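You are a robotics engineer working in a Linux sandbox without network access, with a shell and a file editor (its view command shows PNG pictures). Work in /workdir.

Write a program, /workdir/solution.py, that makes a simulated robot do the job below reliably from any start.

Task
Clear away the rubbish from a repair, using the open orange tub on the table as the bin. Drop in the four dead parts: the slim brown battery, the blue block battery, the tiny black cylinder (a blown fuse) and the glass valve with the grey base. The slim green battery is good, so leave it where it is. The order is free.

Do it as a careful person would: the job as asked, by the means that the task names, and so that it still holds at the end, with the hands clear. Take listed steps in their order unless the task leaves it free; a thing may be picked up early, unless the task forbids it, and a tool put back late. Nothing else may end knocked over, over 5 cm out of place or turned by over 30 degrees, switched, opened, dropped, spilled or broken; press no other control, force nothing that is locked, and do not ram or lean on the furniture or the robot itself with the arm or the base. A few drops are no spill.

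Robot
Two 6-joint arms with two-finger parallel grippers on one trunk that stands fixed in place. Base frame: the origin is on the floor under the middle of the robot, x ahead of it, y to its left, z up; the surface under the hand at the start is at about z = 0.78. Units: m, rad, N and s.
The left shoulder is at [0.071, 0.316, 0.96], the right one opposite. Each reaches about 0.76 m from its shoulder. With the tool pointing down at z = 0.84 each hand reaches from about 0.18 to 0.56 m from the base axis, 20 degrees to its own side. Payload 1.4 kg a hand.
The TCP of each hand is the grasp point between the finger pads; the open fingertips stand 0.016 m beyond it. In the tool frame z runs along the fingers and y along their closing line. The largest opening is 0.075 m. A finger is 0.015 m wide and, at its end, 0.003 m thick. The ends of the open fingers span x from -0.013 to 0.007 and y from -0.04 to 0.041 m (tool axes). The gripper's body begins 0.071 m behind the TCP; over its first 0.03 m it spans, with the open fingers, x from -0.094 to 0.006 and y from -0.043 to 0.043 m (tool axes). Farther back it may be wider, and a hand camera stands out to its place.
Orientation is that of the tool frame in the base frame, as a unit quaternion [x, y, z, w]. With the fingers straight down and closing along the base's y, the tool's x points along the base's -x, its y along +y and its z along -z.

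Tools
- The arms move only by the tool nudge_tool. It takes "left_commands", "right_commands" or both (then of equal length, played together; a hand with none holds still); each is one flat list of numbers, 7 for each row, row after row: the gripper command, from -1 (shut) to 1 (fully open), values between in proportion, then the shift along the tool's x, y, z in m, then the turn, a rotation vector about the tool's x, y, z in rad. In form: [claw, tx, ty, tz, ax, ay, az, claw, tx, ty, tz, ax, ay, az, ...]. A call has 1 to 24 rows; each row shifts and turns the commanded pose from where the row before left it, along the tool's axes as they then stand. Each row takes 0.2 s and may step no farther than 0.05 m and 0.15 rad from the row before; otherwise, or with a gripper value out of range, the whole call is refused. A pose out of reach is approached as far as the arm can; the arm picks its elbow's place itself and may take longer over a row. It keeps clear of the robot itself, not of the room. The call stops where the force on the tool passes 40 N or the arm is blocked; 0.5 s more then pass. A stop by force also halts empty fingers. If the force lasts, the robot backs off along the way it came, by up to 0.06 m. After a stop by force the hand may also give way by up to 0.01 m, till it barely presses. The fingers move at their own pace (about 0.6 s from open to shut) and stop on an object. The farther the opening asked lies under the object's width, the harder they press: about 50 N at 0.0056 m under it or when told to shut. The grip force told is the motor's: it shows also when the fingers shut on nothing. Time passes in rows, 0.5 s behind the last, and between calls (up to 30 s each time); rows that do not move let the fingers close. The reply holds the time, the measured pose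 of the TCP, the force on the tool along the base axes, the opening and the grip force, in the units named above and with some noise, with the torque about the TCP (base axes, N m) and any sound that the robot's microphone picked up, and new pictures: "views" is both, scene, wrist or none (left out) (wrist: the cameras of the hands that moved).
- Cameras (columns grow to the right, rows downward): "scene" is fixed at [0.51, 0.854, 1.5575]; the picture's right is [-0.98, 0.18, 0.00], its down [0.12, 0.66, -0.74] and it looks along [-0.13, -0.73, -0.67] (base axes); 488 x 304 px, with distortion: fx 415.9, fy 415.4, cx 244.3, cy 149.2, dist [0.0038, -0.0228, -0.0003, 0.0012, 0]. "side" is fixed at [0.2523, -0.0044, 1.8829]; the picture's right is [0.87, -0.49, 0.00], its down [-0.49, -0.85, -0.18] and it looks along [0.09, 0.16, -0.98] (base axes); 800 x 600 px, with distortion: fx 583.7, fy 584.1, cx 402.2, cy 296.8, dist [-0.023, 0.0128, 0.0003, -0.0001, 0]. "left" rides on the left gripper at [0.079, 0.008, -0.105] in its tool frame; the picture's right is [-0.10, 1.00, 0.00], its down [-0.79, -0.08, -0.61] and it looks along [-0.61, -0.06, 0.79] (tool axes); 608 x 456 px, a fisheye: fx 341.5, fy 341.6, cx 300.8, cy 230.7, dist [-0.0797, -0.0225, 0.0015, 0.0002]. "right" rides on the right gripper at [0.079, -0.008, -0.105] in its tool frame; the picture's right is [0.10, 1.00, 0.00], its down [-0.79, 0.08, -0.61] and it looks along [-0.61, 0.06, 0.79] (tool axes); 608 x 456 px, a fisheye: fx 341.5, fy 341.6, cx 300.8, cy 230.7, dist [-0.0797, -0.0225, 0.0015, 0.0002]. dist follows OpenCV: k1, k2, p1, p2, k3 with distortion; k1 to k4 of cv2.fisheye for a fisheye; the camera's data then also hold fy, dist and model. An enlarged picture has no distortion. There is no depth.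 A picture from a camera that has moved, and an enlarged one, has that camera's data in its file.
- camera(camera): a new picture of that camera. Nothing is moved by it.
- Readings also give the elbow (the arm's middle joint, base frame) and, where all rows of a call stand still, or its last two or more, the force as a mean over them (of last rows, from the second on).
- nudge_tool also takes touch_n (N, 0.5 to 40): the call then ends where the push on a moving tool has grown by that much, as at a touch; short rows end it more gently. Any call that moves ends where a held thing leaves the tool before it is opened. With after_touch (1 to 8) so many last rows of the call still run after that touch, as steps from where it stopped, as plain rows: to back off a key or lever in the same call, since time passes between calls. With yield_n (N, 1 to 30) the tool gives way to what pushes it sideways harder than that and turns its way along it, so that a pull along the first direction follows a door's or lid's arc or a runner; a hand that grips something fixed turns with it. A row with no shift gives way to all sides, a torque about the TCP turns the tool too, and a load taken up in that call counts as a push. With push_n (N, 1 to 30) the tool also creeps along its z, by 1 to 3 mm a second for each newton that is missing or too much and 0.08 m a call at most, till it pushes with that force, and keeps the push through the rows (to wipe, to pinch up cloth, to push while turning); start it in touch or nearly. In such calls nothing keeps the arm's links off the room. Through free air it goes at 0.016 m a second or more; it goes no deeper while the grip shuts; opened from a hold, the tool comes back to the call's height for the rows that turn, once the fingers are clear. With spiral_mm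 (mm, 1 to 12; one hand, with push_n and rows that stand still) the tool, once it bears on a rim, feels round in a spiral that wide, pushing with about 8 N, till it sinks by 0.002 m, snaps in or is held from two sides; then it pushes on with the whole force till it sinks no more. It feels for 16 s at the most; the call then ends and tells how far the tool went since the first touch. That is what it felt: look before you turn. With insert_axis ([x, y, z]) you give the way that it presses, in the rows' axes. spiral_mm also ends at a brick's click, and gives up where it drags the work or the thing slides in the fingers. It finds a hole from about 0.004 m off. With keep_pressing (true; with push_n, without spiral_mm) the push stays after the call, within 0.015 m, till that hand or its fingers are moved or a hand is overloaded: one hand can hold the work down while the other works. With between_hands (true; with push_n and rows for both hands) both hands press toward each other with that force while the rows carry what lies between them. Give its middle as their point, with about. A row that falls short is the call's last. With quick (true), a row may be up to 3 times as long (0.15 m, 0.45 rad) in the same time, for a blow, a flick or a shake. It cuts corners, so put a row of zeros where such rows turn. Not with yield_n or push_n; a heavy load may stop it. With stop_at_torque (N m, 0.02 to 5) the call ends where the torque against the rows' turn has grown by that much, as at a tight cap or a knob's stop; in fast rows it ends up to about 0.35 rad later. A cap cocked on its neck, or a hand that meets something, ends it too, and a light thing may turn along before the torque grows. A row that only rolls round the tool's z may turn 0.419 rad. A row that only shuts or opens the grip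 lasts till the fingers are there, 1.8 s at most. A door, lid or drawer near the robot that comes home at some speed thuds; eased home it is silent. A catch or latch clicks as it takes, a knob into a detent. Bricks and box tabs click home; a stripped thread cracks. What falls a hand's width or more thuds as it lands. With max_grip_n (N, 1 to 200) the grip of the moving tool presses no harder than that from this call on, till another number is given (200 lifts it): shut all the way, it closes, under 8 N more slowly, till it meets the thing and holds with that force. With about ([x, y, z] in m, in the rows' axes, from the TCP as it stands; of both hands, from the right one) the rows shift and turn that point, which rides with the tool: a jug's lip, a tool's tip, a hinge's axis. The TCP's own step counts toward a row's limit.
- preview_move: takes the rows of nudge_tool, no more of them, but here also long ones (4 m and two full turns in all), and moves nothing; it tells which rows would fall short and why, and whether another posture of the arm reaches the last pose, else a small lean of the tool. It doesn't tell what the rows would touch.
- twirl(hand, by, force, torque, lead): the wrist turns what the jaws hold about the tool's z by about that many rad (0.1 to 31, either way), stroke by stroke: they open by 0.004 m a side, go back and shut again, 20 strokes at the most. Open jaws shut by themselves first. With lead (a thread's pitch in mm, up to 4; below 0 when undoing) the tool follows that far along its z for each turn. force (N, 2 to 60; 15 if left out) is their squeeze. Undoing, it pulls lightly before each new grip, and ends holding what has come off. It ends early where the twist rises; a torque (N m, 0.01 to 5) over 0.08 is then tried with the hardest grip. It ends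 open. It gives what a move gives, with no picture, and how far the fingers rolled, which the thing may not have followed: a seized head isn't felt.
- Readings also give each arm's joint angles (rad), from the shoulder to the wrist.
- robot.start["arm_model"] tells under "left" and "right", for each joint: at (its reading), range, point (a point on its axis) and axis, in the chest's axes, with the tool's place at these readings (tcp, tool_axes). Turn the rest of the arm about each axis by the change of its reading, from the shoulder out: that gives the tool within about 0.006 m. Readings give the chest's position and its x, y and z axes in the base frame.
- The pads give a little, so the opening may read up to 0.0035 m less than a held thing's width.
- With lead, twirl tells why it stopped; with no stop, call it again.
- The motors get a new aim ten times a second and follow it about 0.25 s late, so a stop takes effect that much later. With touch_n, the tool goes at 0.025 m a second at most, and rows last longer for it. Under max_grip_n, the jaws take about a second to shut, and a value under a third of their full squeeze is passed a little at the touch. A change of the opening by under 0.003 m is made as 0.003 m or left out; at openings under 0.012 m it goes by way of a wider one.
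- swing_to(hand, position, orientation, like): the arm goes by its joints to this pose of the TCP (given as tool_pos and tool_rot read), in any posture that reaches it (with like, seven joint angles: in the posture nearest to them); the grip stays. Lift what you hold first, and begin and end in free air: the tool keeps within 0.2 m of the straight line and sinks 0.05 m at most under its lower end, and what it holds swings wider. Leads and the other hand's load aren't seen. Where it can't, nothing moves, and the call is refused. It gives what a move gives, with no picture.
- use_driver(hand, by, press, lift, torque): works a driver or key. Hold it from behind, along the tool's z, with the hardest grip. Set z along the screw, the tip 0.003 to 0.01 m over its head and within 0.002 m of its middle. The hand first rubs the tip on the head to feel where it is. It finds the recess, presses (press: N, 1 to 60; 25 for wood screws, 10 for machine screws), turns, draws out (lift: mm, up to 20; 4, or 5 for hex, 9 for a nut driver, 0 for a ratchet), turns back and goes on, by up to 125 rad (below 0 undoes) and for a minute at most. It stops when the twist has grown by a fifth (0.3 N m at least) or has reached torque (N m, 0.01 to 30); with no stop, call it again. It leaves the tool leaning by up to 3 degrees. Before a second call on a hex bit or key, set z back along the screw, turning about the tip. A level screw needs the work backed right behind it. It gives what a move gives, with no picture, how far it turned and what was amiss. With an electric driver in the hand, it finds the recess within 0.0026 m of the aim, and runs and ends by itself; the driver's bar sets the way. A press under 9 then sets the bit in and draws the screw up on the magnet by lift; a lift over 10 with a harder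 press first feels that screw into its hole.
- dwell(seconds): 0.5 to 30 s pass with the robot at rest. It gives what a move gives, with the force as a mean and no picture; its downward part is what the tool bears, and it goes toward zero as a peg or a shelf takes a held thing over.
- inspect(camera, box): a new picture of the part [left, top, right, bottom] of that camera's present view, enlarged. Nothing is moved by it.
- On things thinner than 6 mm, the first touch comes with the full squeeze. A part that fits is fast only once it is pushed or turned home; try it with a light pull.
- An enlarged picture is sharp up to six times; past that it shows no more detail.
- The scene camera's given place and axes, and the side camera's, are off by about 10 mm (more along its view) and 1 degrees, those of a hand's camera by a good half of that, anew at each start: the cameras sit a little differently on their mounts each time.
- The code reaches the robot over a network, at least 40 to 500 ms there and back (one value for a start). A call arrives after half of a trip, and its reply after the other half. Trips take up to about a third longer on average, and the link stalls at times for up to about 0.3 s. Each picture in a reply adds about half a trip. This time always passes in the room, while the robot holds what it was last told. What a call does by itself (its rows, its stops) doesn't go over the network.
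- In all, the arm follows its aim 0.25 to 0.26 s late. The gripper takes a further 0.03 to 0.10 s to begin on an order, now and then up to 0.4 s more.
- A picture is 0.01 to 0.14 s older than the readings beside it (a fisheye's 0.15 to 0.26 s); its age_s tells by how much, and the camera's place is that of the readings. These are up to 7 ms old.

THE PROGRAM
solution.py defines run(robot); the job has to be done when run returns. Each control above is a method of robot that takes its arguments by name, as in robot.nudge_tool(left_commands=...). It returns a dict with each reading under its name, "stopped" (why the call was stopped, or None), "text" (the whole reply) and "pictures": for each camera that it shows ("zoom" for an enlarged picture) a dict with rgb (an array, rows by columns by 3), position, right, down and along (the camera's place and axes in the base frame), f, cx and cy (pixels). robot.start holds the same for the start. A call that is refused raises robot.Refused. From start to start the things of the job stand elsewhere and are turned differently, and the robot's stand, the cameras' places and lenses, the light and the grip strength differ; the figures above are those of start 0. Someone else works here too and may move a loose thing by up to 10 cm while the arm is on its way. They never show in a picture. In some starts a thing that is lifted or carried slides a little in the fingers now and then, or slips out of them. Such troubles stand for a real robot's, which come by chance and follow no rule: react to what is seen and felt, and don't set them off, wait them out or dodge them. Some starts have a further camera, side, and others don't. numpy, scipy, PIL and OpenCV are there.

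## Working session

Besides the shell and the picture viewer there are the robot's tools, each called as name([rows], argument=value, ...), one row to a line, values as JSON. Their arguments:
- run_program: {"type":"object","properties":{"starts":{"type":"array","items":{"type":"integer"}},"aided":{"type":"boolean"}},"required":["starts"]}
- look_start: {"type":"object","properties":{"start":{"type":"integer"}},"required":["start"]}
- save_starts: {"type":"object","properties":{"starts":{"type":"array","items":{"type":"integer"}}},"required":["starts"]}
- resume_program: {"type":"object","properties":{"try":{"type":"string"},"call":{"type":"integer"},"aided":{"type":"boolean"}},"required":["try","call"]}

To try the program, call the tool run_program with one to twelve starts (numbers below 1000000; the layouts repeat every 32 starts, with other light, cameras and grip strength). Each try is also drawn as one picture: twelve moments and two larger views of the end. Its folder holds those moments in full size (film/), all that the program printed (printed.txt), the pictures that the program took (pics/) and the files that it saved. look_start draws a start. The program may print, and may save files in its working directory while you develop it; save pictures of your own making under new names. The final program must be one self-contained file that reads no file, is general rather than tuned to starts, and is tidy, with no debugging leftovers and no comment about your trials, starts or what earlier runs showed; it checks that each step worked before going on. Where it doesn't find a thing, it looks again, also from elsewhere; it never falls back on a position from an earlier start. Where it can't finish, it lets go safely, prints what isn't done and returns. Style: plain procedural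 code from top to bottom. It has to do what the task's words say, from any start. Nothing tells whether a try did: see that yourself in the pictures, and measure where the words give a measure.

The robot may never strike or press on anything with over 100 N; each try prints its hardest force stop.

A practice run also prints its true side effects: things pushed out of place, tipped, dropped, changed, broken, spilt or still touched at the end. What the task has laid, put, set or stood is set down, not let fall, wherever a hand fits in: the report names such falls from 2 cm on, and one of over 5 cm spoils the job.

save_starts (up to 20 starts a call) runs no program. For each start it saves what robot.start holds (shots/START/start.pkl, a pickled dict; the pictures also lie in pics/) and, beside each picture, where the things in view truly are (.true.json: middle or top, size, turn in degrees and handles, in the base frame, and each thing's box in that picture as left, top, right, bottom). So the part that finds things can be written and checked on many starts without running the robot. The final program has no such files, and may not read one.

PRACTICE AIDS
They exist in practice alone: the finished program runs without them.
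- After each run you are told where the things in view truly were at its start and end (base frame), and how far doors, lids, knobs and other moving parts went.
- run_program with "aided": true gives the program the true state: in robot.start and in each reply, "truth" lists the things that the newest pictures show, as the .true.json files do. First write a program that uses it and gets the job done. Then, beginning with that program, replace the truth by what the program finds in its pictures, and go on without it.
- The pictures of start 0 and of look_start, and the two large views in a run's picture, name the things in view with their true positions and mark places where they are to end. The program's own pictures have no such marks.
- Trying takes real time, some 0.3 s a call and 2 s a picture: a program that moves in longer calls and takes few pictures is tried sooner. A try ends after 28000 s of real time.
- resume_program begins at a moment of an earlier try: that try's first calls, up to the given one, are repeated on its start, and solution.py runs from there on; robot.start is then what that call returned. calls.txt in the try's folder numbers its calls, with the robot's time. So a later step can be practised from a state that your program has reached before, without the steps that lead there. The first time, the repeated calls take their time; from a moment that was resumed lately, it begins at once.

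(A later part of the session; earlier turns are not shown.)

```bash
cd /workdir && wc -l src/*.py && cat src/1_head.py
```

```text
  133 src/1_head.py
  261 src/2_vision.py
  142 src/3_motion.py
  166 src/4_looking.py
  175 src/5_planning.py
  230 src/6_acting.py
 1107 total
"""Put the four dead parts of a repair into the orange tub and leave the rest as it is.

The hand cameras find the things by their outlines and colours. Every sighting also
corrects the model of the arms, whose readings are some degrees off. Each part is then
approached in steps with a look at each, gripped, carried over and let go low in the tub.
"""
from types import SimpleNamespace

import cv2
import numpy as np
from scipy.ndimage import maximum_filter1d
from scipy.optimize import least_squares
from scipy.spatial.transform import Rotation


# ---------------------------------------------------------------- the things

def turned(*rings):
    """Points of a round body about z, from (radius, height) pairs."""
    angles = np.linspace(0, 2 * np.pi, 32, endpoint=False)
    return np.array([[r * np.cos(a), r * np.sin(a), z] for r, z in rings for a in angles])


def block(x, y, z):
    """Points on the edges of a box with these side lengths."""
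    grid = np.mgrid[-2:3, -2:3, -2:3].reshape(3, -1).T
    return grid[(abs(grid) == 2).sum(1) >= 2] * [x / 4, y / 4, z / 4]


TABLE = 0.78
TUB, TUNER, GOOD = 'tub', 'tuner', 'green battery'
BLOCK, FUSE, CELL, VALVE = 'blue block battery', 'fuse', 'brown battery', 'valve'
PARTS = [BLOCK, FUSE, CELL, VALVE]  # low ones first, while the fingers have room in the tub
SHAPES = {  # those that are easiest to tell come first
    TUB: turned((0.044, -0.035), (0.052, 0.035)),
    TUNER: block(0.099, 0.064, 0.020),
    GOOD: turned((0.0068, -0.0245), (0.0068, 0.024)),
    BLOCK: block(0.025, 0.044, 0.0165),
    VALVE: turned((0.015, -0.041), (0.015, -0.018), (0.0138, 0.027), (0.0035, 0.0415)),
    FUSE: turned((0.0076, -0.0128), (0.0076, 0.0128)),
    CELL: turned((0.0068, -0.0245), (0.0068, 0.024)),
}
BOXES = (BLOCK, TUNER)
CLARITY = {VALVE: 0.7, CELL: 0.85}  # glass, and brown on wood, show fainter outlines than the rest
HEAVINESS = {BLOCK: 1.5, FUSE: 0.5, CELL: 0.8, VALVE: 1.2}
SQUEEZE = {BLOCK: 25, FUSE: 20, CELL: 20, VALVE: 15}


# ---------------------------------------------------------------- the arms

HANDS = {'left': 1, 'right': -1}
LINKS = np.array([0.264, 0.2522, 0.074])
ELBOW_OFFSET, SHOULDER_OFFSET = 0.2403, 0.02
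WRIST_TO_TCP = np.array([0.044, 0, 0.1664])
JOINT_LOW = np.array([-2.0, -1.535, 0.45, -1.535, -1.535, -2.059])
JOINT_HIGH = np.array([2.0, 2.059, 3.054, 1.535, 1.535, 2.059])
DOWNWARD = np.diag([-1.0, 1, -1])
WIDEST = 0.075
ROBOT_PLATE = block(0.17, 0.76, 0.1) + [0.085, 0, 0.85]

# Joint angles of the right arm: out of the way, and two rounds of views over the table.
PARKED = [-1.0, 0.0, 1.6, 1.2, 0, 0]
SURVEYS = np.array([
    [[-0.3, 0.0, 1.6, 1.4, 0.3, -1.9], [0.3, -0.1, 1.6, 1.35, 0, 0],
     [1.0, -0.1, 1.7, 1.4, -0.4, 1.9], [0.55, 0.55, 0.95, 1.4, -0.35, 1.9]],
    [[0.3, 0.6, 0.87, 1.4, 0.3, -1.9], [0.9, 0.5, 1.1, 1.1, 0, 0],
     [0.4, -0.5, 2.1, 1.1, 0, 0], [0.0, 0.3, 1.3, 1.4, -0.3, 1.9]],
])


def turn(order, *angles):
    """Rotation matrices from turns about the named, moving axes."""
    angles = np.stack(np.broadcast_arrays(*angles), -1)
    flat = Rotation.from_euler(order, angles.reshape(-1, len(order))).as_matrix()
    return flat.reshape(angles.shape[:-1] + (3, 3))


def shoulder(hand):
    return np.array([0.06, 0.3 * HANDS[hand], 0.96])


def link_angles(joints):
    """Angles of upper arm, forearm and wrist from the vertical."""
    return np.cumsum(joints[..., 1:4], -1) - [0, ELBOW_OFFSET, 0]


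def pose_of(hand, joints):
    """Place and axes of the TCP at these joint angles."""
    swing, angles = joints[..., 0], link_angles(joints)
    reach = SHOULDER_OFFSET + np.sin(angles) @ LINKS
    wrist = np.stack([reach * np.cos(swing), reach * np.sin(swing), np.cos(angles) @ LINKS], -1)
    axes = turn('Z', swing) @ turn('YXZ', angles[..., 2] - np.pi, joints[..., 4], joints[..., 5]) @ DOWNWARD
    return shoulder(hand) + wrist + axes @ WRIST_TO_TCP, axes


def joints_for(hand, place, axes):
    """Joint angles for a pose of the TCP; out of reach, the elbow is beyond its range."""
    x, y, z = np.moveaxis(place - axes @ WRIST_TO_TCP - shoulder(hand), -1, 0)
    swing = np.arctan2(y, x)
    wrist = turn('Z', -swing) @ axes @ DOWNWARD
    pitch = -np.arctan2(wrist[..., 0, 2], wrist[..., 2, 2])
    lean = -np.arcsin(np.clip(wrist[..., 1, 2], -1, 1))
    roll = np.arctan2(wrist[..., 1, 0], wrist[..., 1, 1])
    upper, fore, last = LINKS
    out, up = np.hypot(x, y) - SHOULDER_OFFSET - last * np.sin(pitch), z + last * np.cos(pitch)
    bend = np.arccos(np.clip((out ** 2 + up ** 2 - upper ** 2 - fore ** 2) / (2 * upper * fore), -1, 1))
    lift = np.arctan2(out, up) - np.arctan2(fore * np.sin(bend), upper + fore * np.cos(bend))
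    elbow = bend + ELBOW_OFFSET
    return np.stack([swing, lift, elbow, np.pi - pitch - lift - elbow, lean, roll], -1)


def finger_points(side, opening):
    """Points on the surface of one finger, in the tool frame."""
    depths = np.linspace(0.0153, -0.064, 11)
    known = [-0.064, -0.055, -0.04, -0.02, 0, 0.016]
    backs = np.interp(depths, known, [-0.096, -0.096, -0.06, -0.038, -0.021, -0.005])
    thicknesses = np.interp(depths, known, [0.028, 0.026, 0.02, 0.012, 0.006, 0.003])
    return np.array([[x, side * (opening / 2 + y), z]
                     for z, back, thickness in zip(depths, backs, thicknesses)
                     for x in np.linspace(back, 0.006, 2 - int(back / 0.012))
                     for y in (0, thickness)])


def fingertip(side):
    return np.array([0.006, side * WIDEST / 2, 0.0153])


BODY = np.mgrid[-0.096:0.008:10j, -0.046:0.046:9j, -0.064:-0.064:1j].reshape(3, -1).T
CAMERA = np.mgrid[0.01:0.105:9j, -0.024:0.024:5j, -0.137:-0.105:2j].reshape(3, -1).T


def hand_points(opening):
    return np.vstack([finger_points(1, opening), finger_points(-1, opening), BODY, CAMERA])
```

```bash
cd /workdir && cat src/2_*.py src/3_*.py
```

```text
# ---------------------------------------------------------------- pictures

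# The tones of a pixel are the logarithms of its green, of red over green and of blue over
# green. In red over green the wood shows neither grain nor shadows.
TONES = np.float32([[0, 1, 0], [1, -1, -1], [0, 0, 1]])
CLEAR_STEP = np.float32([0.45, 0.13, 0.3])
GLARE = 0.3  # pixels by which the brighter table eats into a thing's outline


def ramp(value, start, end):
    """0 up to start, 1 from end on; the two may come in either order."""
    return np.clip((value - start) / (end - start), 0, 1)


def blur(image, sigma):
    return cv2.GaussianBlur(image, (0, 0), sigma)


def sample(image, pixels):
    """The image's values at these (column, row) places; zero outside it."""
    flat = pixels.reshape(-1, pixels.shape[-2], 2).astype(np.float32)
    return cv2.remap(image, flat, None, cv2.INTER_LINEAR).reshape(pixels.shape[:-1] + image.shape[2:])


def fisheye_radius(view, angle):
    return angle * np.polyval([*view.dist[::-1], 1], angle ** 2)


def project(view, points):
    x, y, z = np.moveaxis((points - view.eye) @ view.axes, -1, 0)
    if view.dist is None:
        scale = 1 / np.maximum(z, 0.01)
    else:
        off = np.hypot(x, y) + 1e-9
        scale = fisheye_radius(view, np.minimum(np.arctan2(off, z), 1.3)) / off
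    return view.centre + view.focal * np.stack([x * scale, y * scale], -1)


def ray(view, pixel):
    """Unit direction in which a pixel looks."""
    x, y = (pixel - view.centre) / view.focal
    z = 1.0
    if view.dist is not None:
        angles, off = np.linspace(0, 1.3, 200), np.hypot(x, y) + 1e-9
        z = off / np.tan(np.interp(off, fisheye_radius(view, angles), angles))
    return view.axes @ [x, y, z] / np.linalg.norm([x, y, z])


def on_table(view, direction, height):
    """Where a line of sight comes down to this height over the table."""
    return view.eye + direction * (TABLE + height - view.eye[2]) / min(direction[2], -0.001)


def pixels_per_metre(view, point):
    return np.linalg.norm(project(view, point + 0.001 * np.eye(3)) - project(view, point), 2) / 0.001


def silhouette(view, points, margin=0.0):
    """Mask of the pixels that a convex body covers, grown by a margin."""
    mask = np.zeros(view.rgb.shape[:2], np.uint8)
    hull = cv2.convexHull(project(view, points).round().astype(np.int32))
    cv2.fillConvexPoly(mask, hull, 1)
    cv2.polylines(mask, [hull], True, 1, 1 + int(2 * margin * pixels_per_metre(view, points.mean(0))))
    return mask > 0


def against_wood(view, tones):
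    """How each pixel's tones differ from those of the table's wood around it."""
    small = cv2.resize(tones, None, fx=0.125, fy=0.125, interpolation=cv2.INTER_AREA)
    woody = (abs(small[..., 1] - 0.45) < 0.2) & (abs(small[..., 2] + 0.5) < 0.35)
    wood = usual = np.median(small[woody], 0) if woody.sum() > 50 else np.float32([4.3, 0.45, -0.45])
    for tolerance in (0.12, 0.07):
        light, red, blue = np.moveaxis(small - wood, -1, 0)
        weight = np.float32((abs(red) < tolerance) & (abs(blue) < 0.3) & (light > -0.9))
        spread = view.focal[0] / 70
        wood = (blur(small * weight[..., None], spread) + 0.01 * usual) / (blur(weight, spread)[..., None] + 0.01)
    return np.moveaxis(tones - cv2.resize(wood, tones.shape[1::-1]), -1, 0)


def analyse(view):
    """Add maps of the edges and of each thing's colour to a view."""
    view.smooth = blur(np.float32(view.rgb), 1.0) + 6
    tones = np.log(view.smooth) @ TONES
    dy, dx = np.gradient(tones / CLEAR_STEP, axis=(0, 1))
    xx, yy, xy = (blur((a * b).sum(-1), 1.0) for a, b in ((dx, dx), (dy, dy), (dx, dy)))
    coherent = np.hypot(xx - yy, 2 * xy) + 1e-9
    view.edges = np.dstack([xx - yy, 2 * xy]) * (ramp(np.sqrt(coherent), 0.05, 0.18) / coherent)[..., None]
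    light, red, blue = against_wood(view, tones)
    view.odd = np.maximum(ramp(abs(red), 0.05, 0.11), ramp(light, -0.5, -0.9))
    orange = ramp(red, 0.18, 0.3) * ramp(light, -1.6, -1.3)
    cold = ramp(red, -0.33, -0.45)
    grey = ramp(red, -0.09, -0.15) * (1 - cold)
    brown = ramp(red, 0.03, 0.08) * ramp(red, 0.35, 0.25) * ramp(light, -0.1, -0.25) * ramp(light, -1.3, -1.0)
    view.colours = {
        TUB: orange,
        TUNER: orange,
        GOOD: cold * ramp(blue + 0.6 * red, 0.05, -0.05),
        BLOCK: cold * ramp(blue + 0.6 * red, 0.05, 0.15),
        FUSE: np.maximum(ramp(light, -0.7, -1.0) * ramp(red, 0.25, 0.1), grey * ramp(light, -0.15, -0.35)),
        CELL: np.maximum(brown, grey * ramp(light, 0.15, 0.35)),
        VALVE: grey * ramp(light, -0.9, -0.6) * ramp(light, 0.4, 0.15),
    }


# ---------------------------------------------------------------- finding things by their outlines

def points_of(thing):
    return thing.centre + SHAPES[thing.name] @ thing.axes.T


def resting(name, place, posture, heading):
    """The thing on the table at this place. Posture 0 is as it is meant to rest, others are tipped over."""
    axes = turn('ZXY', heading, np.pi / 2 * (posture == 1), np.pi / 2 * (posture == 2))
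    centre = np.array([place[0], place[1], TABLE - (SHAPES[name] @ axes[2]).min()])
    return SimpleNamespace(name=name, posture=posture, heading=heading, centre=centre, axes=axes)


def is_round(thing):
    """Whether the thing is the same at every heading."""
    return thing.name not in BOXES and thing.posture == 0


def outline(view, points, count=48):
    """Evenly spread points on a convex body's outline, and the outward normals in the picture."""
    pixels = project(view, points)
    hull = cv2.convexHull(np.float32(pixels), returnPoints=False)[:, 0]
    hull = np.append(hull, hull[0])
    length = np.append(0, np.cumsum(np.linalg.norm(np.diff(pixels[hull], axis=0), axis=1)))
    at = (np.arange(count) + 0.5) / count * length[-1]
    side = np.diff(pixels[hull], axis=0)[np.clip(np.searchsorted(length, at) - 1, 0, len(hull) - 2)]
    normals = side[:, ::-1] * [1, -1] / (np.linalg.norm(side, axis=1, keepdims=True) + 1e-9)
    return np.stack([np.interp(at, length, column) for column in points[hull].T], -1), normals


def edge_support(edges, pixels, normals):
    """From -1 to 1: how clearly an edge runs along the outline at each of its pixels."""
    across, down = normals.T
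    return (sample(edges, pixels) * np.stack([across ** 2 - down ** 2, 2 * across * down], -1)).sum(-1)


def shift_grid(reach, steps):
    return np.mgrid[-reach:reach:steps * 1j, -reach:reach:steps * 1j].reshape(2, -1).T


def slide(view, edges, odd, guess, reach, scales):
    """Slide a thing's outline over the picture. Gives the best agreement and where the thing then is."""
    rim, normals = outline(view, points_of(guess))
    middle = project(view, guess.centre)
    offsets = project(view, rim) - middle
    band = 0.35 * (offsets * normals).sum(1).min() * normals
    reach *= pixels_per_metre(view, guess.centre)
    places = middle + shift_grid(reach, min(2 * int(reach / 2) + 3, 41))
    agreement = []
    for scale in scales:
        pixels = places[:, None] + offsets * scale
        agreement.append((edge_support(edges, pixels, normals)
                          + 0.5 * (sample(odd, pixels - band) - sample(odd, pixels + band))).mean(1))
    which, where = np.unravel_index(np.argmax(agreement), (len(scales), len(places)))
    distance = np.linalg.norm(guess.centre - view.eye) / scales[which]
    return agreement[which][where], view.eye + distance * ray(view, places[where])


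def fit_outline(view, visible, guess, centre):
    """Draw the outline onto the nearest edges. Gives the sighting, with a score from 0 to 1."""
    shape, axes = SHAPES[guess.name], guess.axes
    size = np.ptp(project(view, centre + shape @ axes.T), axis=0).min()
    twist = np.zeros(3)
    stiffness = np.diag([1e-3] * 3 + [1 / 0.05, 1 / 0.05, 1 / 0.5]) ** 2
    for span in np.maximum(size * np.array([0.08, 0.05, 0.03, 0, 0]), [4, 3.5, 3, 2.5, 2.5]):
        rim, normals = outline(view, centre + shape @ axes.T, 64)
        pixels = project(view, rim)
        steps = np.arange(-span - 1.5, span + 1.51, 0.25)
        lines = pixels[:, None] + steps[:, None] * normals[:, None]
        along = normals[:, None, ::-1] * [1, -1]
        profile = sum(sample(view.smooth, lines + k * along) for k in (-1.5, 0, 1.5)) + 1
        profile = profile / profile.mean(1, keepdims=True) @ TONES / CLEAR_STEP
        contrast = np.linalg.norm(profile[:, 12:] - profile[:, :-12], axis=2)
        peaks = ramp(contrast, 0.15, 0.7) * (contrast == maximum_filter1d(contrast, 7))
        merit = peaks * contrast ** 0.2 * np.exp(-0.5 * (steps[6:-6] / span) ** 2)
        error, strength = steps[6:-6][merit.argmax(1)] + GLARE, peaks[range(len(rim)), merit.argmax(1)]
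        seen = sample(visible, lines).min(1) > 0.99
        weight = seen * strength / (1 + (2.5 * error / span) ** 2)
        moves = [*np.eye(3)] + [np.cross(axis, rim - centre) for axis in np.eye(3)]
        slopes = np.stack([((project(view, rim + 1e-4 * m) - pixels) * normals).sum(1) / 1e-4 for m in moves], 1)
        step = np.linalg.solve(slopes.T * weight @ slopes + stiffness,
                               slopes.T @ (weight * error) - stiffness @ np.append(np.zeros(3), twist))
        centre, twist = centre + step[:3], twist + step[3:]
        axes = Rotation.from_rotvec(twist).as_matrix() @ guess.axes
    inside = silhouette(view, centre + shape @ axes.T) & (visible > 0)
    score = 0.0
    if seen.mean() > (0.3 if guess.name == TUB else 0.45) and inside.any():
        on_edge = (edge_support(view.edges, pixels, normals).clip(0) + strength * ramp(abs(error), 2.0, 0.7)) / 2
        score = on_edge[seen].mean() * ramp(view.colours[guess.name][inside].mean(), 0.05, 0.25)
    sighting = resting(guess.name, centre, guess.posture, guess.heading + twist[2])
    sighting.hand, sighting.joints, sighting.offset = view.hand, view.joints, (centre - view.eye) @ view.axes
    sighting.body = centre + shape @ axes.T
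    sighting.score = score * ramp(abs(centre[2] - sighting.centre[2]) / np.linalg.norm(sighting.offset), 0.2, 0.12)
    return sighting


def match(view, visible, guesses, reach, scales):
    """The best sighting within a reach of one of several guesses."""
    edges, odd = view.edges * visible[..., None], view.odd * visible + 0.5 * (1 - visible)
    results = [slide(view, edges, odd, guess, reach, scales) for guess in guesses]
    best = int(np.argmax([agreement for agreement, _ in results]))
    return fit_outline(view, visible, guesses[best], results[best][1])


def islands(view, visible, name):
    """Pixels in the middle of the patches that could be this thing, the likeliest first."""
    colour = view.colours[name] * visible
    land = colour > 0.5
    if name not in (TUB, TUNER):
        land = ((view.odd > 0.5) & (view.colours[TUB] < 0.5) & (visible > 0)) | ~view.clear
    land = cv2.morphologyEx(np.uint8(land), cv2.MORPH_CLOSE, np.ones((3, 3)))
    count, labels, stats, _ = cv2.connectedComponentsWithStats(land)
    rows, columns = np.indices(labels.shape)
    amount, row, column = (np.bincount(labels.ravel(), (colour * k).ravel(), count) for k in (1, rows, columns))
    size = np.sort(np.ptp(SHAPES[name], axis=0))
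    found = []
    for k in np.nonzero(amount[1:] > 10)[0] + 1:
        pixel = np.array([column[k], row[k]]) / amount[k]
        place = on_table(view, ray(view, pixel), size[1] / 2)
        scale = pixels_per_metre(view, place)
        share = amount[k] / scale ** 2 / (size[0] * size[1])
        extent = stats[k, 2:4].max() / scale
        if 0.15 < place[0] < 0.9 and abs(place[1]) < 0.7 and share > 0.1 and size[0] / 2 < extent < size[2] + 0.06:
            found.append((min(share, 1) * amount[k] / stats[k, 4], pixel))
    return [pixel for _, pixel in sorted(found, key=lambda f: -f[0])[:3]]


def search(view, visible, name):
    """Sightings of a thing anywhere on the table and in any posture, from the islands of its colour in the wood."""
    sightings = []
    for pixel in islands(view, visible, name):
        for posture in range(1 if name not in PARTS else 3 if name in BOXES else 2):
            level = resting(name, (0, 0), posture, 0)
            height = level.centre[2] - TABLE
            headings = [0] if is_round(level) else np.arange(0, np.pi * (2 if name == VALVE else 1), np.pi / 12)
            guesses = [resting(name, on_table(view, ray(view, pixel), height), posture, h) for h in headings]
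            sighting = match(view, visible, guesses, 0.4 * np.ptp(SHAPES[name]), (0.92, 1, 1.08))
            if name != TUB:
                shore = silhouette(view, sighting.body, 0.008) & ~silhouette(view, sighting.body, 0.003) & (visible > 0)
                sighting.score *= ramp(view.odd[shore].mean() if shore.any() else 1, 0.45, 0.1)
            sightings.append(sighting)
    return [sighting for sighting in sightings if sighting.score > 0.4]


def find_fingertip(views, side):
    """The pixel of an open fingertip, which is the same in all whole pictures of a hand's camera."""
    view = views[0]
    place, axes = view.tool
    finger = finger_points(side, WIDEST)
    rim, normals = outline(view, place + finger[finger[:, 2] > -0.001] @ axes.T, 96)
    pixels = project(view, rim)
    end = pixels[:, 1] < pixels[:, 1].min() + 0.6 * np.ptp(pixels[:, 1])
    shifts = shift_grid(40, 81)
    inner, outer = (pixels[end] + shifts[:, None] + k * normals[end] for k in (-1.2, 1.2))
    red = np.mean([v.smooth[..., 0] for v in views], 0)
    agreement = np.tanh((sample(red, outer) - sample(red, inner)) / 25).mean(1)
    return project(view, place + axes @ fingertip(side)) + shifts[agreement.argmax()]
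# ---------------------------------------------------------------- where the hands truly are
# A hand's errors are 15 numbers: offsets of the six joints, the give of three of them
# under the arm's weight, and the shift and turn of the camera on its mount.

LIKELY_ERRORS = np.array([0.02] * 3 + [0.04] * 3 + [0.02, 0.03, 0.1] + [0.004] * 3 + [0.01] * 3)


def joint_errors(errors, joints):
    levers = np.cumsum((np.sin(link_angles(joints)) * [0.264, 0.2522, 0.15])[..., ::-1], -1)[..., ::-1]
    return errors[:6] + (levers * errors[6:9]) @ np.eye(6)[1:4]


def camera_pose(job, hand, errors, joints):
    """The tool's place and axes and those of its camera, at these joint readings."""
    place, axes = pose_of(hand, joints + joint_errors(errors, joints))
    eye, view_axes = job.mounts[hand]
    return (place, axes, place + axes @ (eye + errors[9:12]),
            axes @ Rotation.from_rotvec(errors[12:]).as_matrix() @ view_axes)


def read_pose(job, hand):
    return np.array(job.readings[hand + '_tool_pos']), Rotation.from_quat(job.readings[hand + '_tool_rot']).as_matrix()


def true_pose(job, hand):
    return camera_pose(job, hand, job.errors[hand], joints_for(hand, *read_pose(job, hand)))[:2]


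def readings_for(job, hand, place, axes):
    """The joint readings at which the tool truly has this pose."""
    joints = joints_for(hand, place, axes)
    return joints - joint_errors(job.errors[hand], joints)


def calibrate(job):
    """Fit the hands' errors and the things' places to all sightings so far."""
    things = list({id(s.thing): s.thing for s in job.sightings}.values())
    index = {id(thing): k for k, thing in enumerate(things)}
    heights = [thing.centre[2] for thing in things]
    tables = {}
    for hand in HANDS:
        own = [s for s in job.sightings if s.hand == hand]
        tables[hand] = (np.reshape([s.joints for s in own], (-1, 6)), np.reshape([s.offset for s in own], (-1, 3)),
                        np.array([index[id(s.thing)] for s in own], int))

    def misfit(values):
        centres = np.column_stack([values[30:].reshape(-1, 2), heights])
        terms = [values[:30] / np.tile(LIKELY_ERRORS, 2)]
        for hand, errors in zip(HANDS, values[:30].reshape(2, 15)):
            place, axes, eye, view_axes = camera_pose(job, hand, errors, SURVEYS[0][0])
            for tip, direction in job.fingertips[hand]:
                terms.append(np.cross((place + axes @ tip - eye) @ view_axes, direction) / 0.0004)
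            joints, offsets, which = tables[hand]
            if len(which):
                _, _, eyes, view_axes = camera_pose(job, hand, errors, joints)
                expected = np.einsum('ni,nij->nj', centres[which] - eyes, view_axes)
                distance = np.linalg.norm(offsets, axis=1, keepdims=True)
                across = np.cross(expected, offsets / distance) / (0.0003 + 0.004 * distance)
                along = (np.linalg.norm(expected, axis=1, keepdims=True) / distance - 1) / 0.025
                both = np.hstack([across, along])
                terms.append((both / (1 + (both ** 2).sum(1, keepdims=True) / 4) ** 0.33).ravel())
        return np.concatenate(terms)

    start = np.concatenate([*job.errors.values(), *(thing.centre[:2] for thing in things)])
    values = least_squares(misfit, start, x_scale='jac', ftol=1e-3, max_nfev=30).x
    job.errors = dict(zip(HANDS, values[:30].reshape(2, 15)))
    for thing, place in zip(things, values[30:].reshape(-1, 2)):
        thing.centre[:2] = place


# ---------------------------------------------------------------- moving

def nudge(job, hand, rows, **options):
    """Play rows of shifts and turns, then rest. Gives the reason if the robot stopped early."""
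    claw = float(np.clip(2 * job.openings[hand] / WIDEST - 1, -1, 1))
    rows = [[claw, *map(float, row)] for row in [*rows, np.zeros(6)]]
    for first in range(0, len(rows), 24):
        commands = {hand + '_commands': sum(rows[first:first + 24], [])}
        job.readings = job.robot.nudge_tool(**commands, **options)
        if job.readings['stopped']:
            return job.readings['stopped']
    return None


def rows_along(places, axes):
    shifts = np.einsum('ni,nij->nj', np.diff(places, axis=0), axes[:-1])
    turns = Rotation.from_matrix(axes[:-1].transpose(0, 2, 1) @ axes[1:]).as_rotvec()
    return np.hstack([shifts, turns])


def travel(job, hand, joints, pace=0.04):
    """Go by the joints to these readings; a hand with a load is kept from dipping on the way."""
    start = joints_for(hand, *read_pose(job, hand))
    for count in range(2, 200):
        places, axes = pose_of(hand, np.linspace(start, joints, count))
        if job.load:
            lowest = places[:, 2] + (axes[:, 2] @ np.vstack([job.load.outline, job.load.points]).T).min(1)
            places[:, 2] += np.maximum(np.linspace(lowest[0], lowest[-1], count) - lowest, 0)
        rows = rows_along(places, axes)
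        if (np.linalg.norm(rows.reshape(-1, 2, 3), axis=2) < [pace, 3.3 * pace]).all():
            break
    return nudge(job, hand, rows)


def glide(job, hand, place, axes, pace=0.015):
    """Go in a straight line to a true pose."""
    start, start_axes = read_pose(job, hand)
    end, end_axes = pose_of(hand, readings_for(job, hand, place, axes))
    twist = Rotation.from_matrix(start_axes.T @ end_axes).as_rotvec()
    count = 2 + int(max(np.linalg.norm(end - start) / pace, np.linalg.norm(twist) / 0.1))
    turns = Rotation.from_rotvec(np.linspace(0 * twist, twist, count)).as_matrix()
    return nudge(job, hand, rows_along(np.linspace(start, end, count), start_axes @ turns))


def settle(job, hand, place, axes):
    """Glide to a pose in free air and make up for what the soft joints fall short. True unless stopped."""
    for _ in range(4):
        if glide(job, hand, place, axes):
            return False
        if np.linalg.norm(true_pose(job, hand)[0] - place) < 0.002:
            break
    return True


def creep(job, hand, place, axes):
    """Go down to a pose in short steps, till the hand is there or meets something. True if it got there."""
    start = true_pose(job, hand)[0]
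    length = np.linalg.norm(place - start)
    direction = (place - start) / length
    made, stalls = 0.0, 0
    while length - made > 0.0015 and stalls < 3:
        stopped = glide(job, hand, start + min(made + 0.007, length) * direction, axes)
        before, made = made, max(made, (true_pose(job, hand)[0] - start) @ direction)
        stalls = stalls + 1 if made - before < 0.0015 else 0
        if stopped or job.readings[hand + '_wrist_force'][2] > 8:
            break
    return length - made < 0.005


def own_side(hand, joints):
    """Joint angles given for the right arm, mirrored for the left one."""
    return np.array(joints) * ([-1, 1, 1, 1, -1, -1] if hand == 'left' else 1)
```

```bash
cd /workdir && cat src/4_*.py src/5_*.py
```

```text
# ---------------------------------------------------------------- looking

TILES = [[20, 0, 280, 260], [174, 0, 434, 260], [328, 0, 588, 260]]


def camera_axes(picture):
    return np.column_stack([picture['right'], picture['down'], picture['along']])


def take_view(job, hand, box=None):
    """A picture of a hand's camera, whole or an enlarged part, with its true pose as far as that is known."""
    if box is None:
        picture = job.robot.camera(camera=hand)['pictures'][hand]
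    else:
        picture = job.robot.inspect(camera=hand, box=box)['pictures']['zoom']
    eye, view_axes = job.mounts[hand]
    axes = camera_axes(picture) @ view_axes.T
    view = SimpleNamespace(
        hand=hand, joints=joints_for(hand, picture['position'] - axes @ eye, axes), rgb=picture['rgb'],
        focal=np.array([picture['f'], picture.get('fy', picture['f'])]),
        centre=np.array([picture['cx'], picture['cy']]), dist=picture.get('dist'))
    place, axes, view.eye, view.axes = camera_pose(job, hand, job.errors[hand], view.joints)
    view.tool = place, axes
    view.clear = np.pad(np.ones(np.subtract(view.rgb.shape[:2], 2), bool), 1)
    if box is None:
        rows, columns = np.indices(view.clear.shape)
        view.clear &= np.hypot(columns - view.centre[0], rows - view.centre[1]) < fisheye_radius(view, 1.0) * view.focal[0]
    opening = job.readings[hand + '_grip_width']
    for points in (finger_points(1, opening), finger_points(-1, opening), BODY):
        view.clear &= ~silhouette(view, place + points @ axes.T, 0.0015)
    if job.load and job.load.hand == hand:
        view.clear &= ~silhouette(view, place + job.load.points @ axes.T, 0.004)
    analyse(view)
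    return view


def locate(job, sighting):
    """Set a sighting's place on the table, trusting its direction more than its distance."""
    _, _, sighting.eye, view_axes = camera_pose(job, sighting.hand, job.errors[sighting.hand], sighting.joints)
    offset = view_axes @ sighting.offset
    sighting.direction = offset / np.linalg.norm(offset)
    give = np.array([0, 0, 1]) + 8 * sighting.direction * sighting.direction[2]
    sighting.centre = sighting.eye + offset + give * (sighting.centre - sighting.eye - offset)[2] / give[2]
    return sighting


def adopt(job, sightings):
    """Take a thing to be where these sightings put it, whatever was known before."""
    best = sightings[0]
    job.things[best.name] = resting(best.name, best.centre, best.posture, best.heading)
    for sighting in sightings:
        sighting.thing = job.things[best.name]
    job.sightings += sightings


def agree(thing, sighting, tolerance):
    """Whether a sighting fits a thing's pose. It may be off more along the line of sight than across it."""
    turned_by = (thing.heading - sighting.heading + np.pi / 2) % np.pi - np.pi / 2
    gap = thing.centre - sighting.centre
    gap -= 0.6 * (gap @ sighting.direction) * sighting.direction
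    return (thing.posture == sighting.posture and (is_round(thing) or abs(turned_by) < 0.3)
            and np.linalg.norm(gap) < tolerance * np.linalg.norm(sighting.offset))


def elect(sightings, tolerance):
    """The best group of sightings that agree, one from each station, and its worth."""
    best, best_worth = [], 0.0
    for leader in sightings:
        group = {s.station: s for s in sorted(sightings, key=lambda s: s.score) if agree(leader, s, tolerance)}
        worth = sum(s.score - 0.3 for s in group.values()) * (0.8 if leader.posture else 1)
        if worth > best_worth:
            best, best_worth = sorted(group.values(), key=lambda s: -s.score), worth
    return best, best_worth


def overlaps(one, other):
    reach = SHAPES[one.name].max(0)[:2].min() + SHAPES[other.name].max(0)[:2].min()
    return np.linalg.norm((one.centre - other.centre)[:2]) < 0.7 * reach


def identify(job, sightings):
    """Settle where each thing is from the sightings of a survey. Gives the worth of each finding."""
    earlier, known = job.sightings, job.things
    for tolerance in (0.12, 0.045):
        job.sightings, job.things, worths = list(earlier), {}, {}
        for name in SHAPES:
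            own = [locate(job, s) for s in sightings if s.name == name]
            own = [s for s in own if not any(overlaps(s, thing) for thing in job.things.values())]
            group, worths[name] = elect(own, tolerance)
            if worths[name] > (1.0 if name in job.done else 0.6):
                adopt(job, group)
        calibrate(job)
    job.things = {name: thing for name, thing in known.items() if name not in PARTS} | job.things
    return worths


def search_all(view):
    """Sightings of all things in a view; what is plainly one thing is not tried as another."""
    visible, sightings = np.float32(view.clear), []
    for name in SHAPES:
        found = search(view, visible, name)
        sightings += found
        for sighting in found:
            if sighting.score > 0.75:
                visible[silhouette(view, sighting.body, 0.002)] = 0
    return sightings


def survey(job):
    """Look over the whole table, and again from other places if a thing that is needed isn't found for sure."""
    sightings, earlier = [], job.sightings
    for stations in SURVEYS:
        for hand in HANDS:
            job.openings[hand] = WIDEST
            whole = []
            for joints in stations:
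                travel(job, hand, own_side(hand, joints))
                views = [take_view(job, hand, box) for box in [None] + TILES]
                whole.append(views[0])
                for sighting in sum((search_all(view) for view in views), []):
                    sighting.station = (hand, *joints)
                    sightings.append(sighting)
            travel(job, hand, own_side(hand, PARKED))
            if not job.fingertips[hand]:
                job.fingertips[hand] = [(fingertip(side), ray(whole[0], find_fingertip(whole, side)) @ whole[0].axes)
                                        for side in (1, -1)]
        job.sightings = earlier
        worths = identify(job, sightings)
        if all(worths[name] > 1.0 for name in [TUB] + PARTS if name not in job.done):
            break


def find_again(job, view, visible, thing):
    """A sighting of a known thing in its place or as far from there as someone may have moved it, if there is one."""
    clarity, distance = CLARITY.get(thing.name, 1), np.linalg.norm(thing.centre - view.eye)
    best = match(view, visible, [thing], 0.008 + 0.04 * distance, (0.92, 0.96, 1, 1.04, 1.08))
    if best.score < 0.7 * clarity:
        for other in search(view, visible, thing.name):
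            if (other.score > max(0.65 * clarity, best.score + 0.1) and other.posture == thing.posture
                    and np.linalg.norm(locate(job, other).centre - thing.centre) < 0.13
                    and not any(overlaps(other, known) for known in job.things.values() if known is not thing)):
                best = other
    return locate(job, best) if best.score > 0.5 * clarity else None


def look(job, hand, aim=None):
    """Check the aim and the things near and in view, and follow any that was moved. True if the aim was seen."""
    view = take_view(job, hand)
    uncovered, aim_seen = view.clear.copy(), False
    for thing in sorted(job.things.values(), key=lambda t: np.linalg.norm((t.centre - view.eye)[:2])):
        visible, body, offset = np.float32(uncovered), points_of(thing), (thing.centre - view.eye) @ view.axes
        if offset[2] < 0.4 * np.linalg.norm(offset):
            continue
        in_view = sample(visible, project(view, outline(view, body)[0])).mean() > 0.5
        if thing is aim or (in_view and np.linalg.norm(offset) < 0.4):
            sighting = find_again(job, view, visible, thing)
            if sighting and agree(thing, sighting, 0.035):
                sighting.thing, thing.heading, thing.axes = thing, sighting.heading, sighting.axes
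                job.sightings.append(sighting)
            elif sighting:
                adopt(job, [sighting])
            if sighting:
                body, aim_seen = sighting.body, aim_seen or thing is aim
        uncovered &= ~silhouette(view, body, 0.002)
    calibrate(job)
    return aim_seen
# ---------------------------------------------------------------- planning

CARRY = 0.12  # hand and load stay this far over the table on their way
HOVER = 0.095  # a load's height before it goes down
SLACK = 0.008  # by this much the fingers open to let go
DETOUR = 10  # what a hand-over costs; a fall costs about 1 for each centimetre
PAD = np.array([-0.004, 0, 0.006])  # the point between the pads that is brought to a part
SIGHT_LINE = np.linspace(PAD, [0.079, 0, -0.105], 16)
UP = np.array([0, 0, 1.0])


def cells(points):
    """Column and row in a relief, whose cells are millimetres."""
    return np.clip(np.round(points[..., :2] * 1000 + [0, 800]), 0, [999, 1599]).astype(np.int32)


def relief(job, margin, without=None):
    """Map of the heights that the hand has to stay above, with this margin round all that stands on the table."""
    solids = [(points_of(thing) + UP * (0.02 if name == TUNER else 0.004), True)  # the tuner has a switch on top
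              for name, thing in job.things.items() if name not in (TUB, without)]
    solids.append((ROBOT_PLATE, True))
    if TUB in job.things:
        centre = job.things[TUB].centre
        base, rim = SHAPES[TUB].reshape(2, -1, 3) * [0.98, 0.98, 1] + centre + 0.004 * UP
        solids += [(ring, False) for ring in np.linspace(base, rim, 8)] + [(base, True)]
        solids += [(centre + points, True) for points in job.rubbish]
    heights = np.full((1600, 1000), TABLE, np.float32)
    for points, filled in sorted(solids, key=lambda solid: solid[0][:, 2].max()):
        hull, top = cv2.convexHull(cells(points)), float(points[:, 2].max())
        cv2.polylines(heights, [hull], True, top, 1 + round(2000 * margin))
        if filled:
            cv2.fillConvexPoly(heights, hull, top)
    return heights


def clearance(heights, places, axes, points):
    """How far the tool could sink from each pose before one of these points, which ride with it, is stopped."""
    at = places[..., None, :] + points @ np.swapaxes(axes, -1, -2)
    column, row = np.moveaxis(cells(at), -1, 0)
    return (at[..., 2] - heights[row, column]).min(-1)


def leeway(job, hand, places, axes):
    """How far the joints stay from their limits, for each pose."""
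    joints = readings_for(job, hand, places, axes)
    return np.minimum(joints - JOINT_LOW, JOINT_HIGH - joints).min(-1)


def bearing(hand, place):
    x, y, _ = place - shoulder(hand)
    return np.arctan2(y, x)


def way_is_free(heights, grip):
    """Whether the open hand can come down to a part, and the part go up with it, without meeting anything."""
    places = np.linspace(grip.places[0], grip.places[-1], 14)
    return (clearance(heights, places, grip.axes, grip.outline).min() > 0
            and clearance(heights, places[:-1], grip.axes, grip.points).min() > 0)


def plan_grips(job, hand, part):
    """For each slant of the hand, the best way to take a part with the closing line level."""
    body = points_of(part)
    height = body[:, 2].max() - TABLE
    outward = bearing(hand, part.centre)
    headings = (outward + np.radians(np.arange(-105, 106, 15)) if is_round(part)
                else part.heading + np.arange(4) * np.pi / 2)
    plans = {}
    for trouble, (extra, margin) in enumerate([(0.026, 0.012), (0.02, 0.006), (0.014, 0.003)]):
        heights = relief(job, margin, without=part.name)
        for pitch in np.radians(np.arange(-15, 71, 5)):
            for heading in headings:
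                axes = turn('ZY', heading, -pitch) @ DOWNWARD
                width = np.ptp(body @ axes[:, 1])
                opening = min(width + extra, WIDEST)
                tips = (finger_points(1, opening) @ axes[2]).min()
                place = np.append(part.centre[:2], TABLE + 0.8 * height - 0.004) - axes @ PAD
                place[2] = max(place[2], TABLE + min(0.005, 0.2 * height) - tips)
                away = (UP - axes[:, 2]) / (1 - axes[2, 2])
                places = place + np.outer([CARRY, TABLE + height + 0.008 - place[2] - tips, 0], away)
                room = leeway(job, hand, places, axes).min()
                if width > 0.06 or room < 0.04:
                    continue
                grip = SimpleNamespace(
                    hand=hand, name=part.name, aim=part, anchor=part.centre.copy(), axes=axes, places=places,
                    opening=opening, outline=hand_points(opening), points=(body - place) @ axes, width=width)
                tried = sum(name == part.name and np.trace(axes.T @ other) > 2.9 for name, other in job.failures)
                grip.cost = (trouble + tried + abs(pitch - 0.2) + 0.5 * (1 - np.cos(heading - outward)) + 40 * width
                             + ramp(room, 0.2, 0.04) + 1.5 * (clearance(heights, place, axes, SIGHT_LINE) < 0))
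                if (pitch not in plans or grip.cost < plans[pitch].cost) and way_is_free(heights, grip):
                    plans[pitch] = grip
    return list(plans.values())


def list_releases(job, load, spots, most_tilt):
    """The ways to bring a load straight down onto one of these spots and to open the fingers there."""
    hand = load.hand
    heading, pitch, roll = np.radians(np.mgrid[-60:61:20, 0:76:5, -40:41:40].reshape(3, -1))
    axes = turn('ZYZ', bearing(hand, spots.mean(0)) + heading, -pitch, roll) @ DOWNWARD
    tilt = np.arccos(np.clip(axes[:, 2] @ load.axes[2], -1, 1))
    awkward = 40 * np.ptp(SHAPES[load.name][:, 2]) * tilt + 0.5 * abs(roll) + 0.3 * abs(heading) + 0.5 * pitch
    which, spot = np.indices((len(axes), len(spots))).reshape(2, -1)
    high = spots[spot] - axes[which] @ load.points.mean(0)
    high[:, 2] = TABLE + HOVER - (axes[:, 2] @ load.points.T).min(1)[which]
    keep = (leeway(job, hand, high, axes[which]) > 0.04) & (tilt[which] < most_tilt)
    axes, awkward, high = axes[which[keep]], awkward[which[keep]], high[keep]
    points = np.vstack([hand_points(load.width + SLACK), load.points])
    sink = clearance(relief(job, 0.004), high, axes, points) - 0.002
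    low = high - np.outer(sink, UP)
    room = leeway(job, hand, np.stack([high, low]), axes).min(0)
    bodies = low[:, None] + load.points @ axes.transpose(0, 2, 1)
    cost = awkward + ramp(room, 0.2, 0.04) + 100 * HEAVINESS[load.name] * (bodies[..., 2].mean(1) - TABLE)
    cost[(room < 0.04) | (HOVER - sink > 0.062)] = np.inf
    return SimpleNamespace(axes=axes, high=high, low=low, bodies=bodies, cost=cost)


def best_release(load, ways, aim):
    """The cheapest way as a plan, with a first place that is short of the spot and gives a view of it."""
    if not np.isfinite(ways.cost).any():
        return None
    k = ways.cost.argmin()
    axes, outward = ways.axes[k], bearing(load.hand, ways.high[k])
    short = ways.high[k] - (0.05 + 0.07 * ramp(-axes[2, 2], 0.9, 0.5)) * np.array([np.cos(outward), np.sin(outward), 0])
    short[2] = TABLE + CARRY - (np.vstack([load.outline, load.points]) @ axes[2]).min()
    return SimpleNamespace(hand=load.hand, aim=aim, anchor=aim and aim.centre.copy(), axes=axes, cost=ways.cost[k],
                           places=np.array([short, ways.high[k], ways.low[k]]), bottom=ways.bodies[k, :, 2].min())


def plan_into_tub(job, load):
    """The load is to fall clear of the wall, and to leave a patch of the floor for the tall valve."""
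    tub = job.things[TUB]
    spots = np.mgrid[-4:5, -4:5, 0:1].reshape(3, -1).T * 0.007
    ways = list_releases(job, load, tub.centre + spots[np.linalg.norm(spots, axis=1) < 0.03], np.inf)
    prints = (ways.bodies - tub.centre)[:, ::3, :2]
    ways.cost += 150 * HEAVINESS[load.name] * (np.linalg.norm(prints, axis=2).max(1) - 0.038).clip(0)
    if VALVE not in job.done + [load.name]:
        widest = np.zeros(len(prints))
        for patch in turned((0.023, 0))[::4, :2]:
            gaps = [np.linalg.norm(points[:, :2] - patch, axis=1).min() for points in job.rubbish]
            widest = np.maximum(widest, np.linalg.norm(prints - patch, axis=2).min(1).clip(0, min(gaps, default=1)))
        ways.cost += 3 * ramp(widest, 0.025, 0.01)
    return best_release(load, ways, tub)


def plan_hand_over(job, load):
    """A way to stand the load on the table where the other hand can take it, if that one is nearer to the tub."""
    other = min(HANDS, key=lambda hand: np.linalg.norm(job.things[TUB].centre - shoulder(hand)))
    spots = np.mgrid[0.3:0.56:0.02, -0.14:0.15:0.02, TABLE:TABLE:1j].reshape(3, -1).T
    table = cv2.convexHull(cells(np.array([sighting.thing.centre for sighting in job.sightings])))
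    column, row = cells(spots).T
    spots = spots[(relief(job, 0.045, without=load.name)[row, column] < TABLE + 0.001)
                  & (np.linalg.norm((spots - shoulder(other))[:, :2], axis=1) < 0.56)
                  & [cv2.pointPolygonTest(table, (float(c), float(r)), False) > 0 for c, r in zip(column, row)]]
    if other == load.hand or not len(spots):
        return None
    ways = list_releases(job, load, spots, 0.03)
    ways.cost += DETOUR
    return best_release(load, ways, None)


def plan_delivery(job, load):
    plans = [plan_into_tub(job, load)]
    if not plans[0] or plans[0].cost > DETOUR + 2:
        plans.append(plan_hand_over(job, load))
    return min(filter(None, plans), key=lambda plan: plan.cost, default=None)


def choose_grip(job, part):
    """The grip that best suits both the part's place and where it has to go."""
    best, best_cost = None, np.inf
    for grip in sorted((g for hand in HANDS for g in plan_grips(job, hand, part)), key=lambda g: g.cost):
        plan = plan_delivery(job, grip)
        if plan and grip.cost + plan.cost < best_cost:
            best, best_cost = grip, grip.cost + plan.cost
    return best
```

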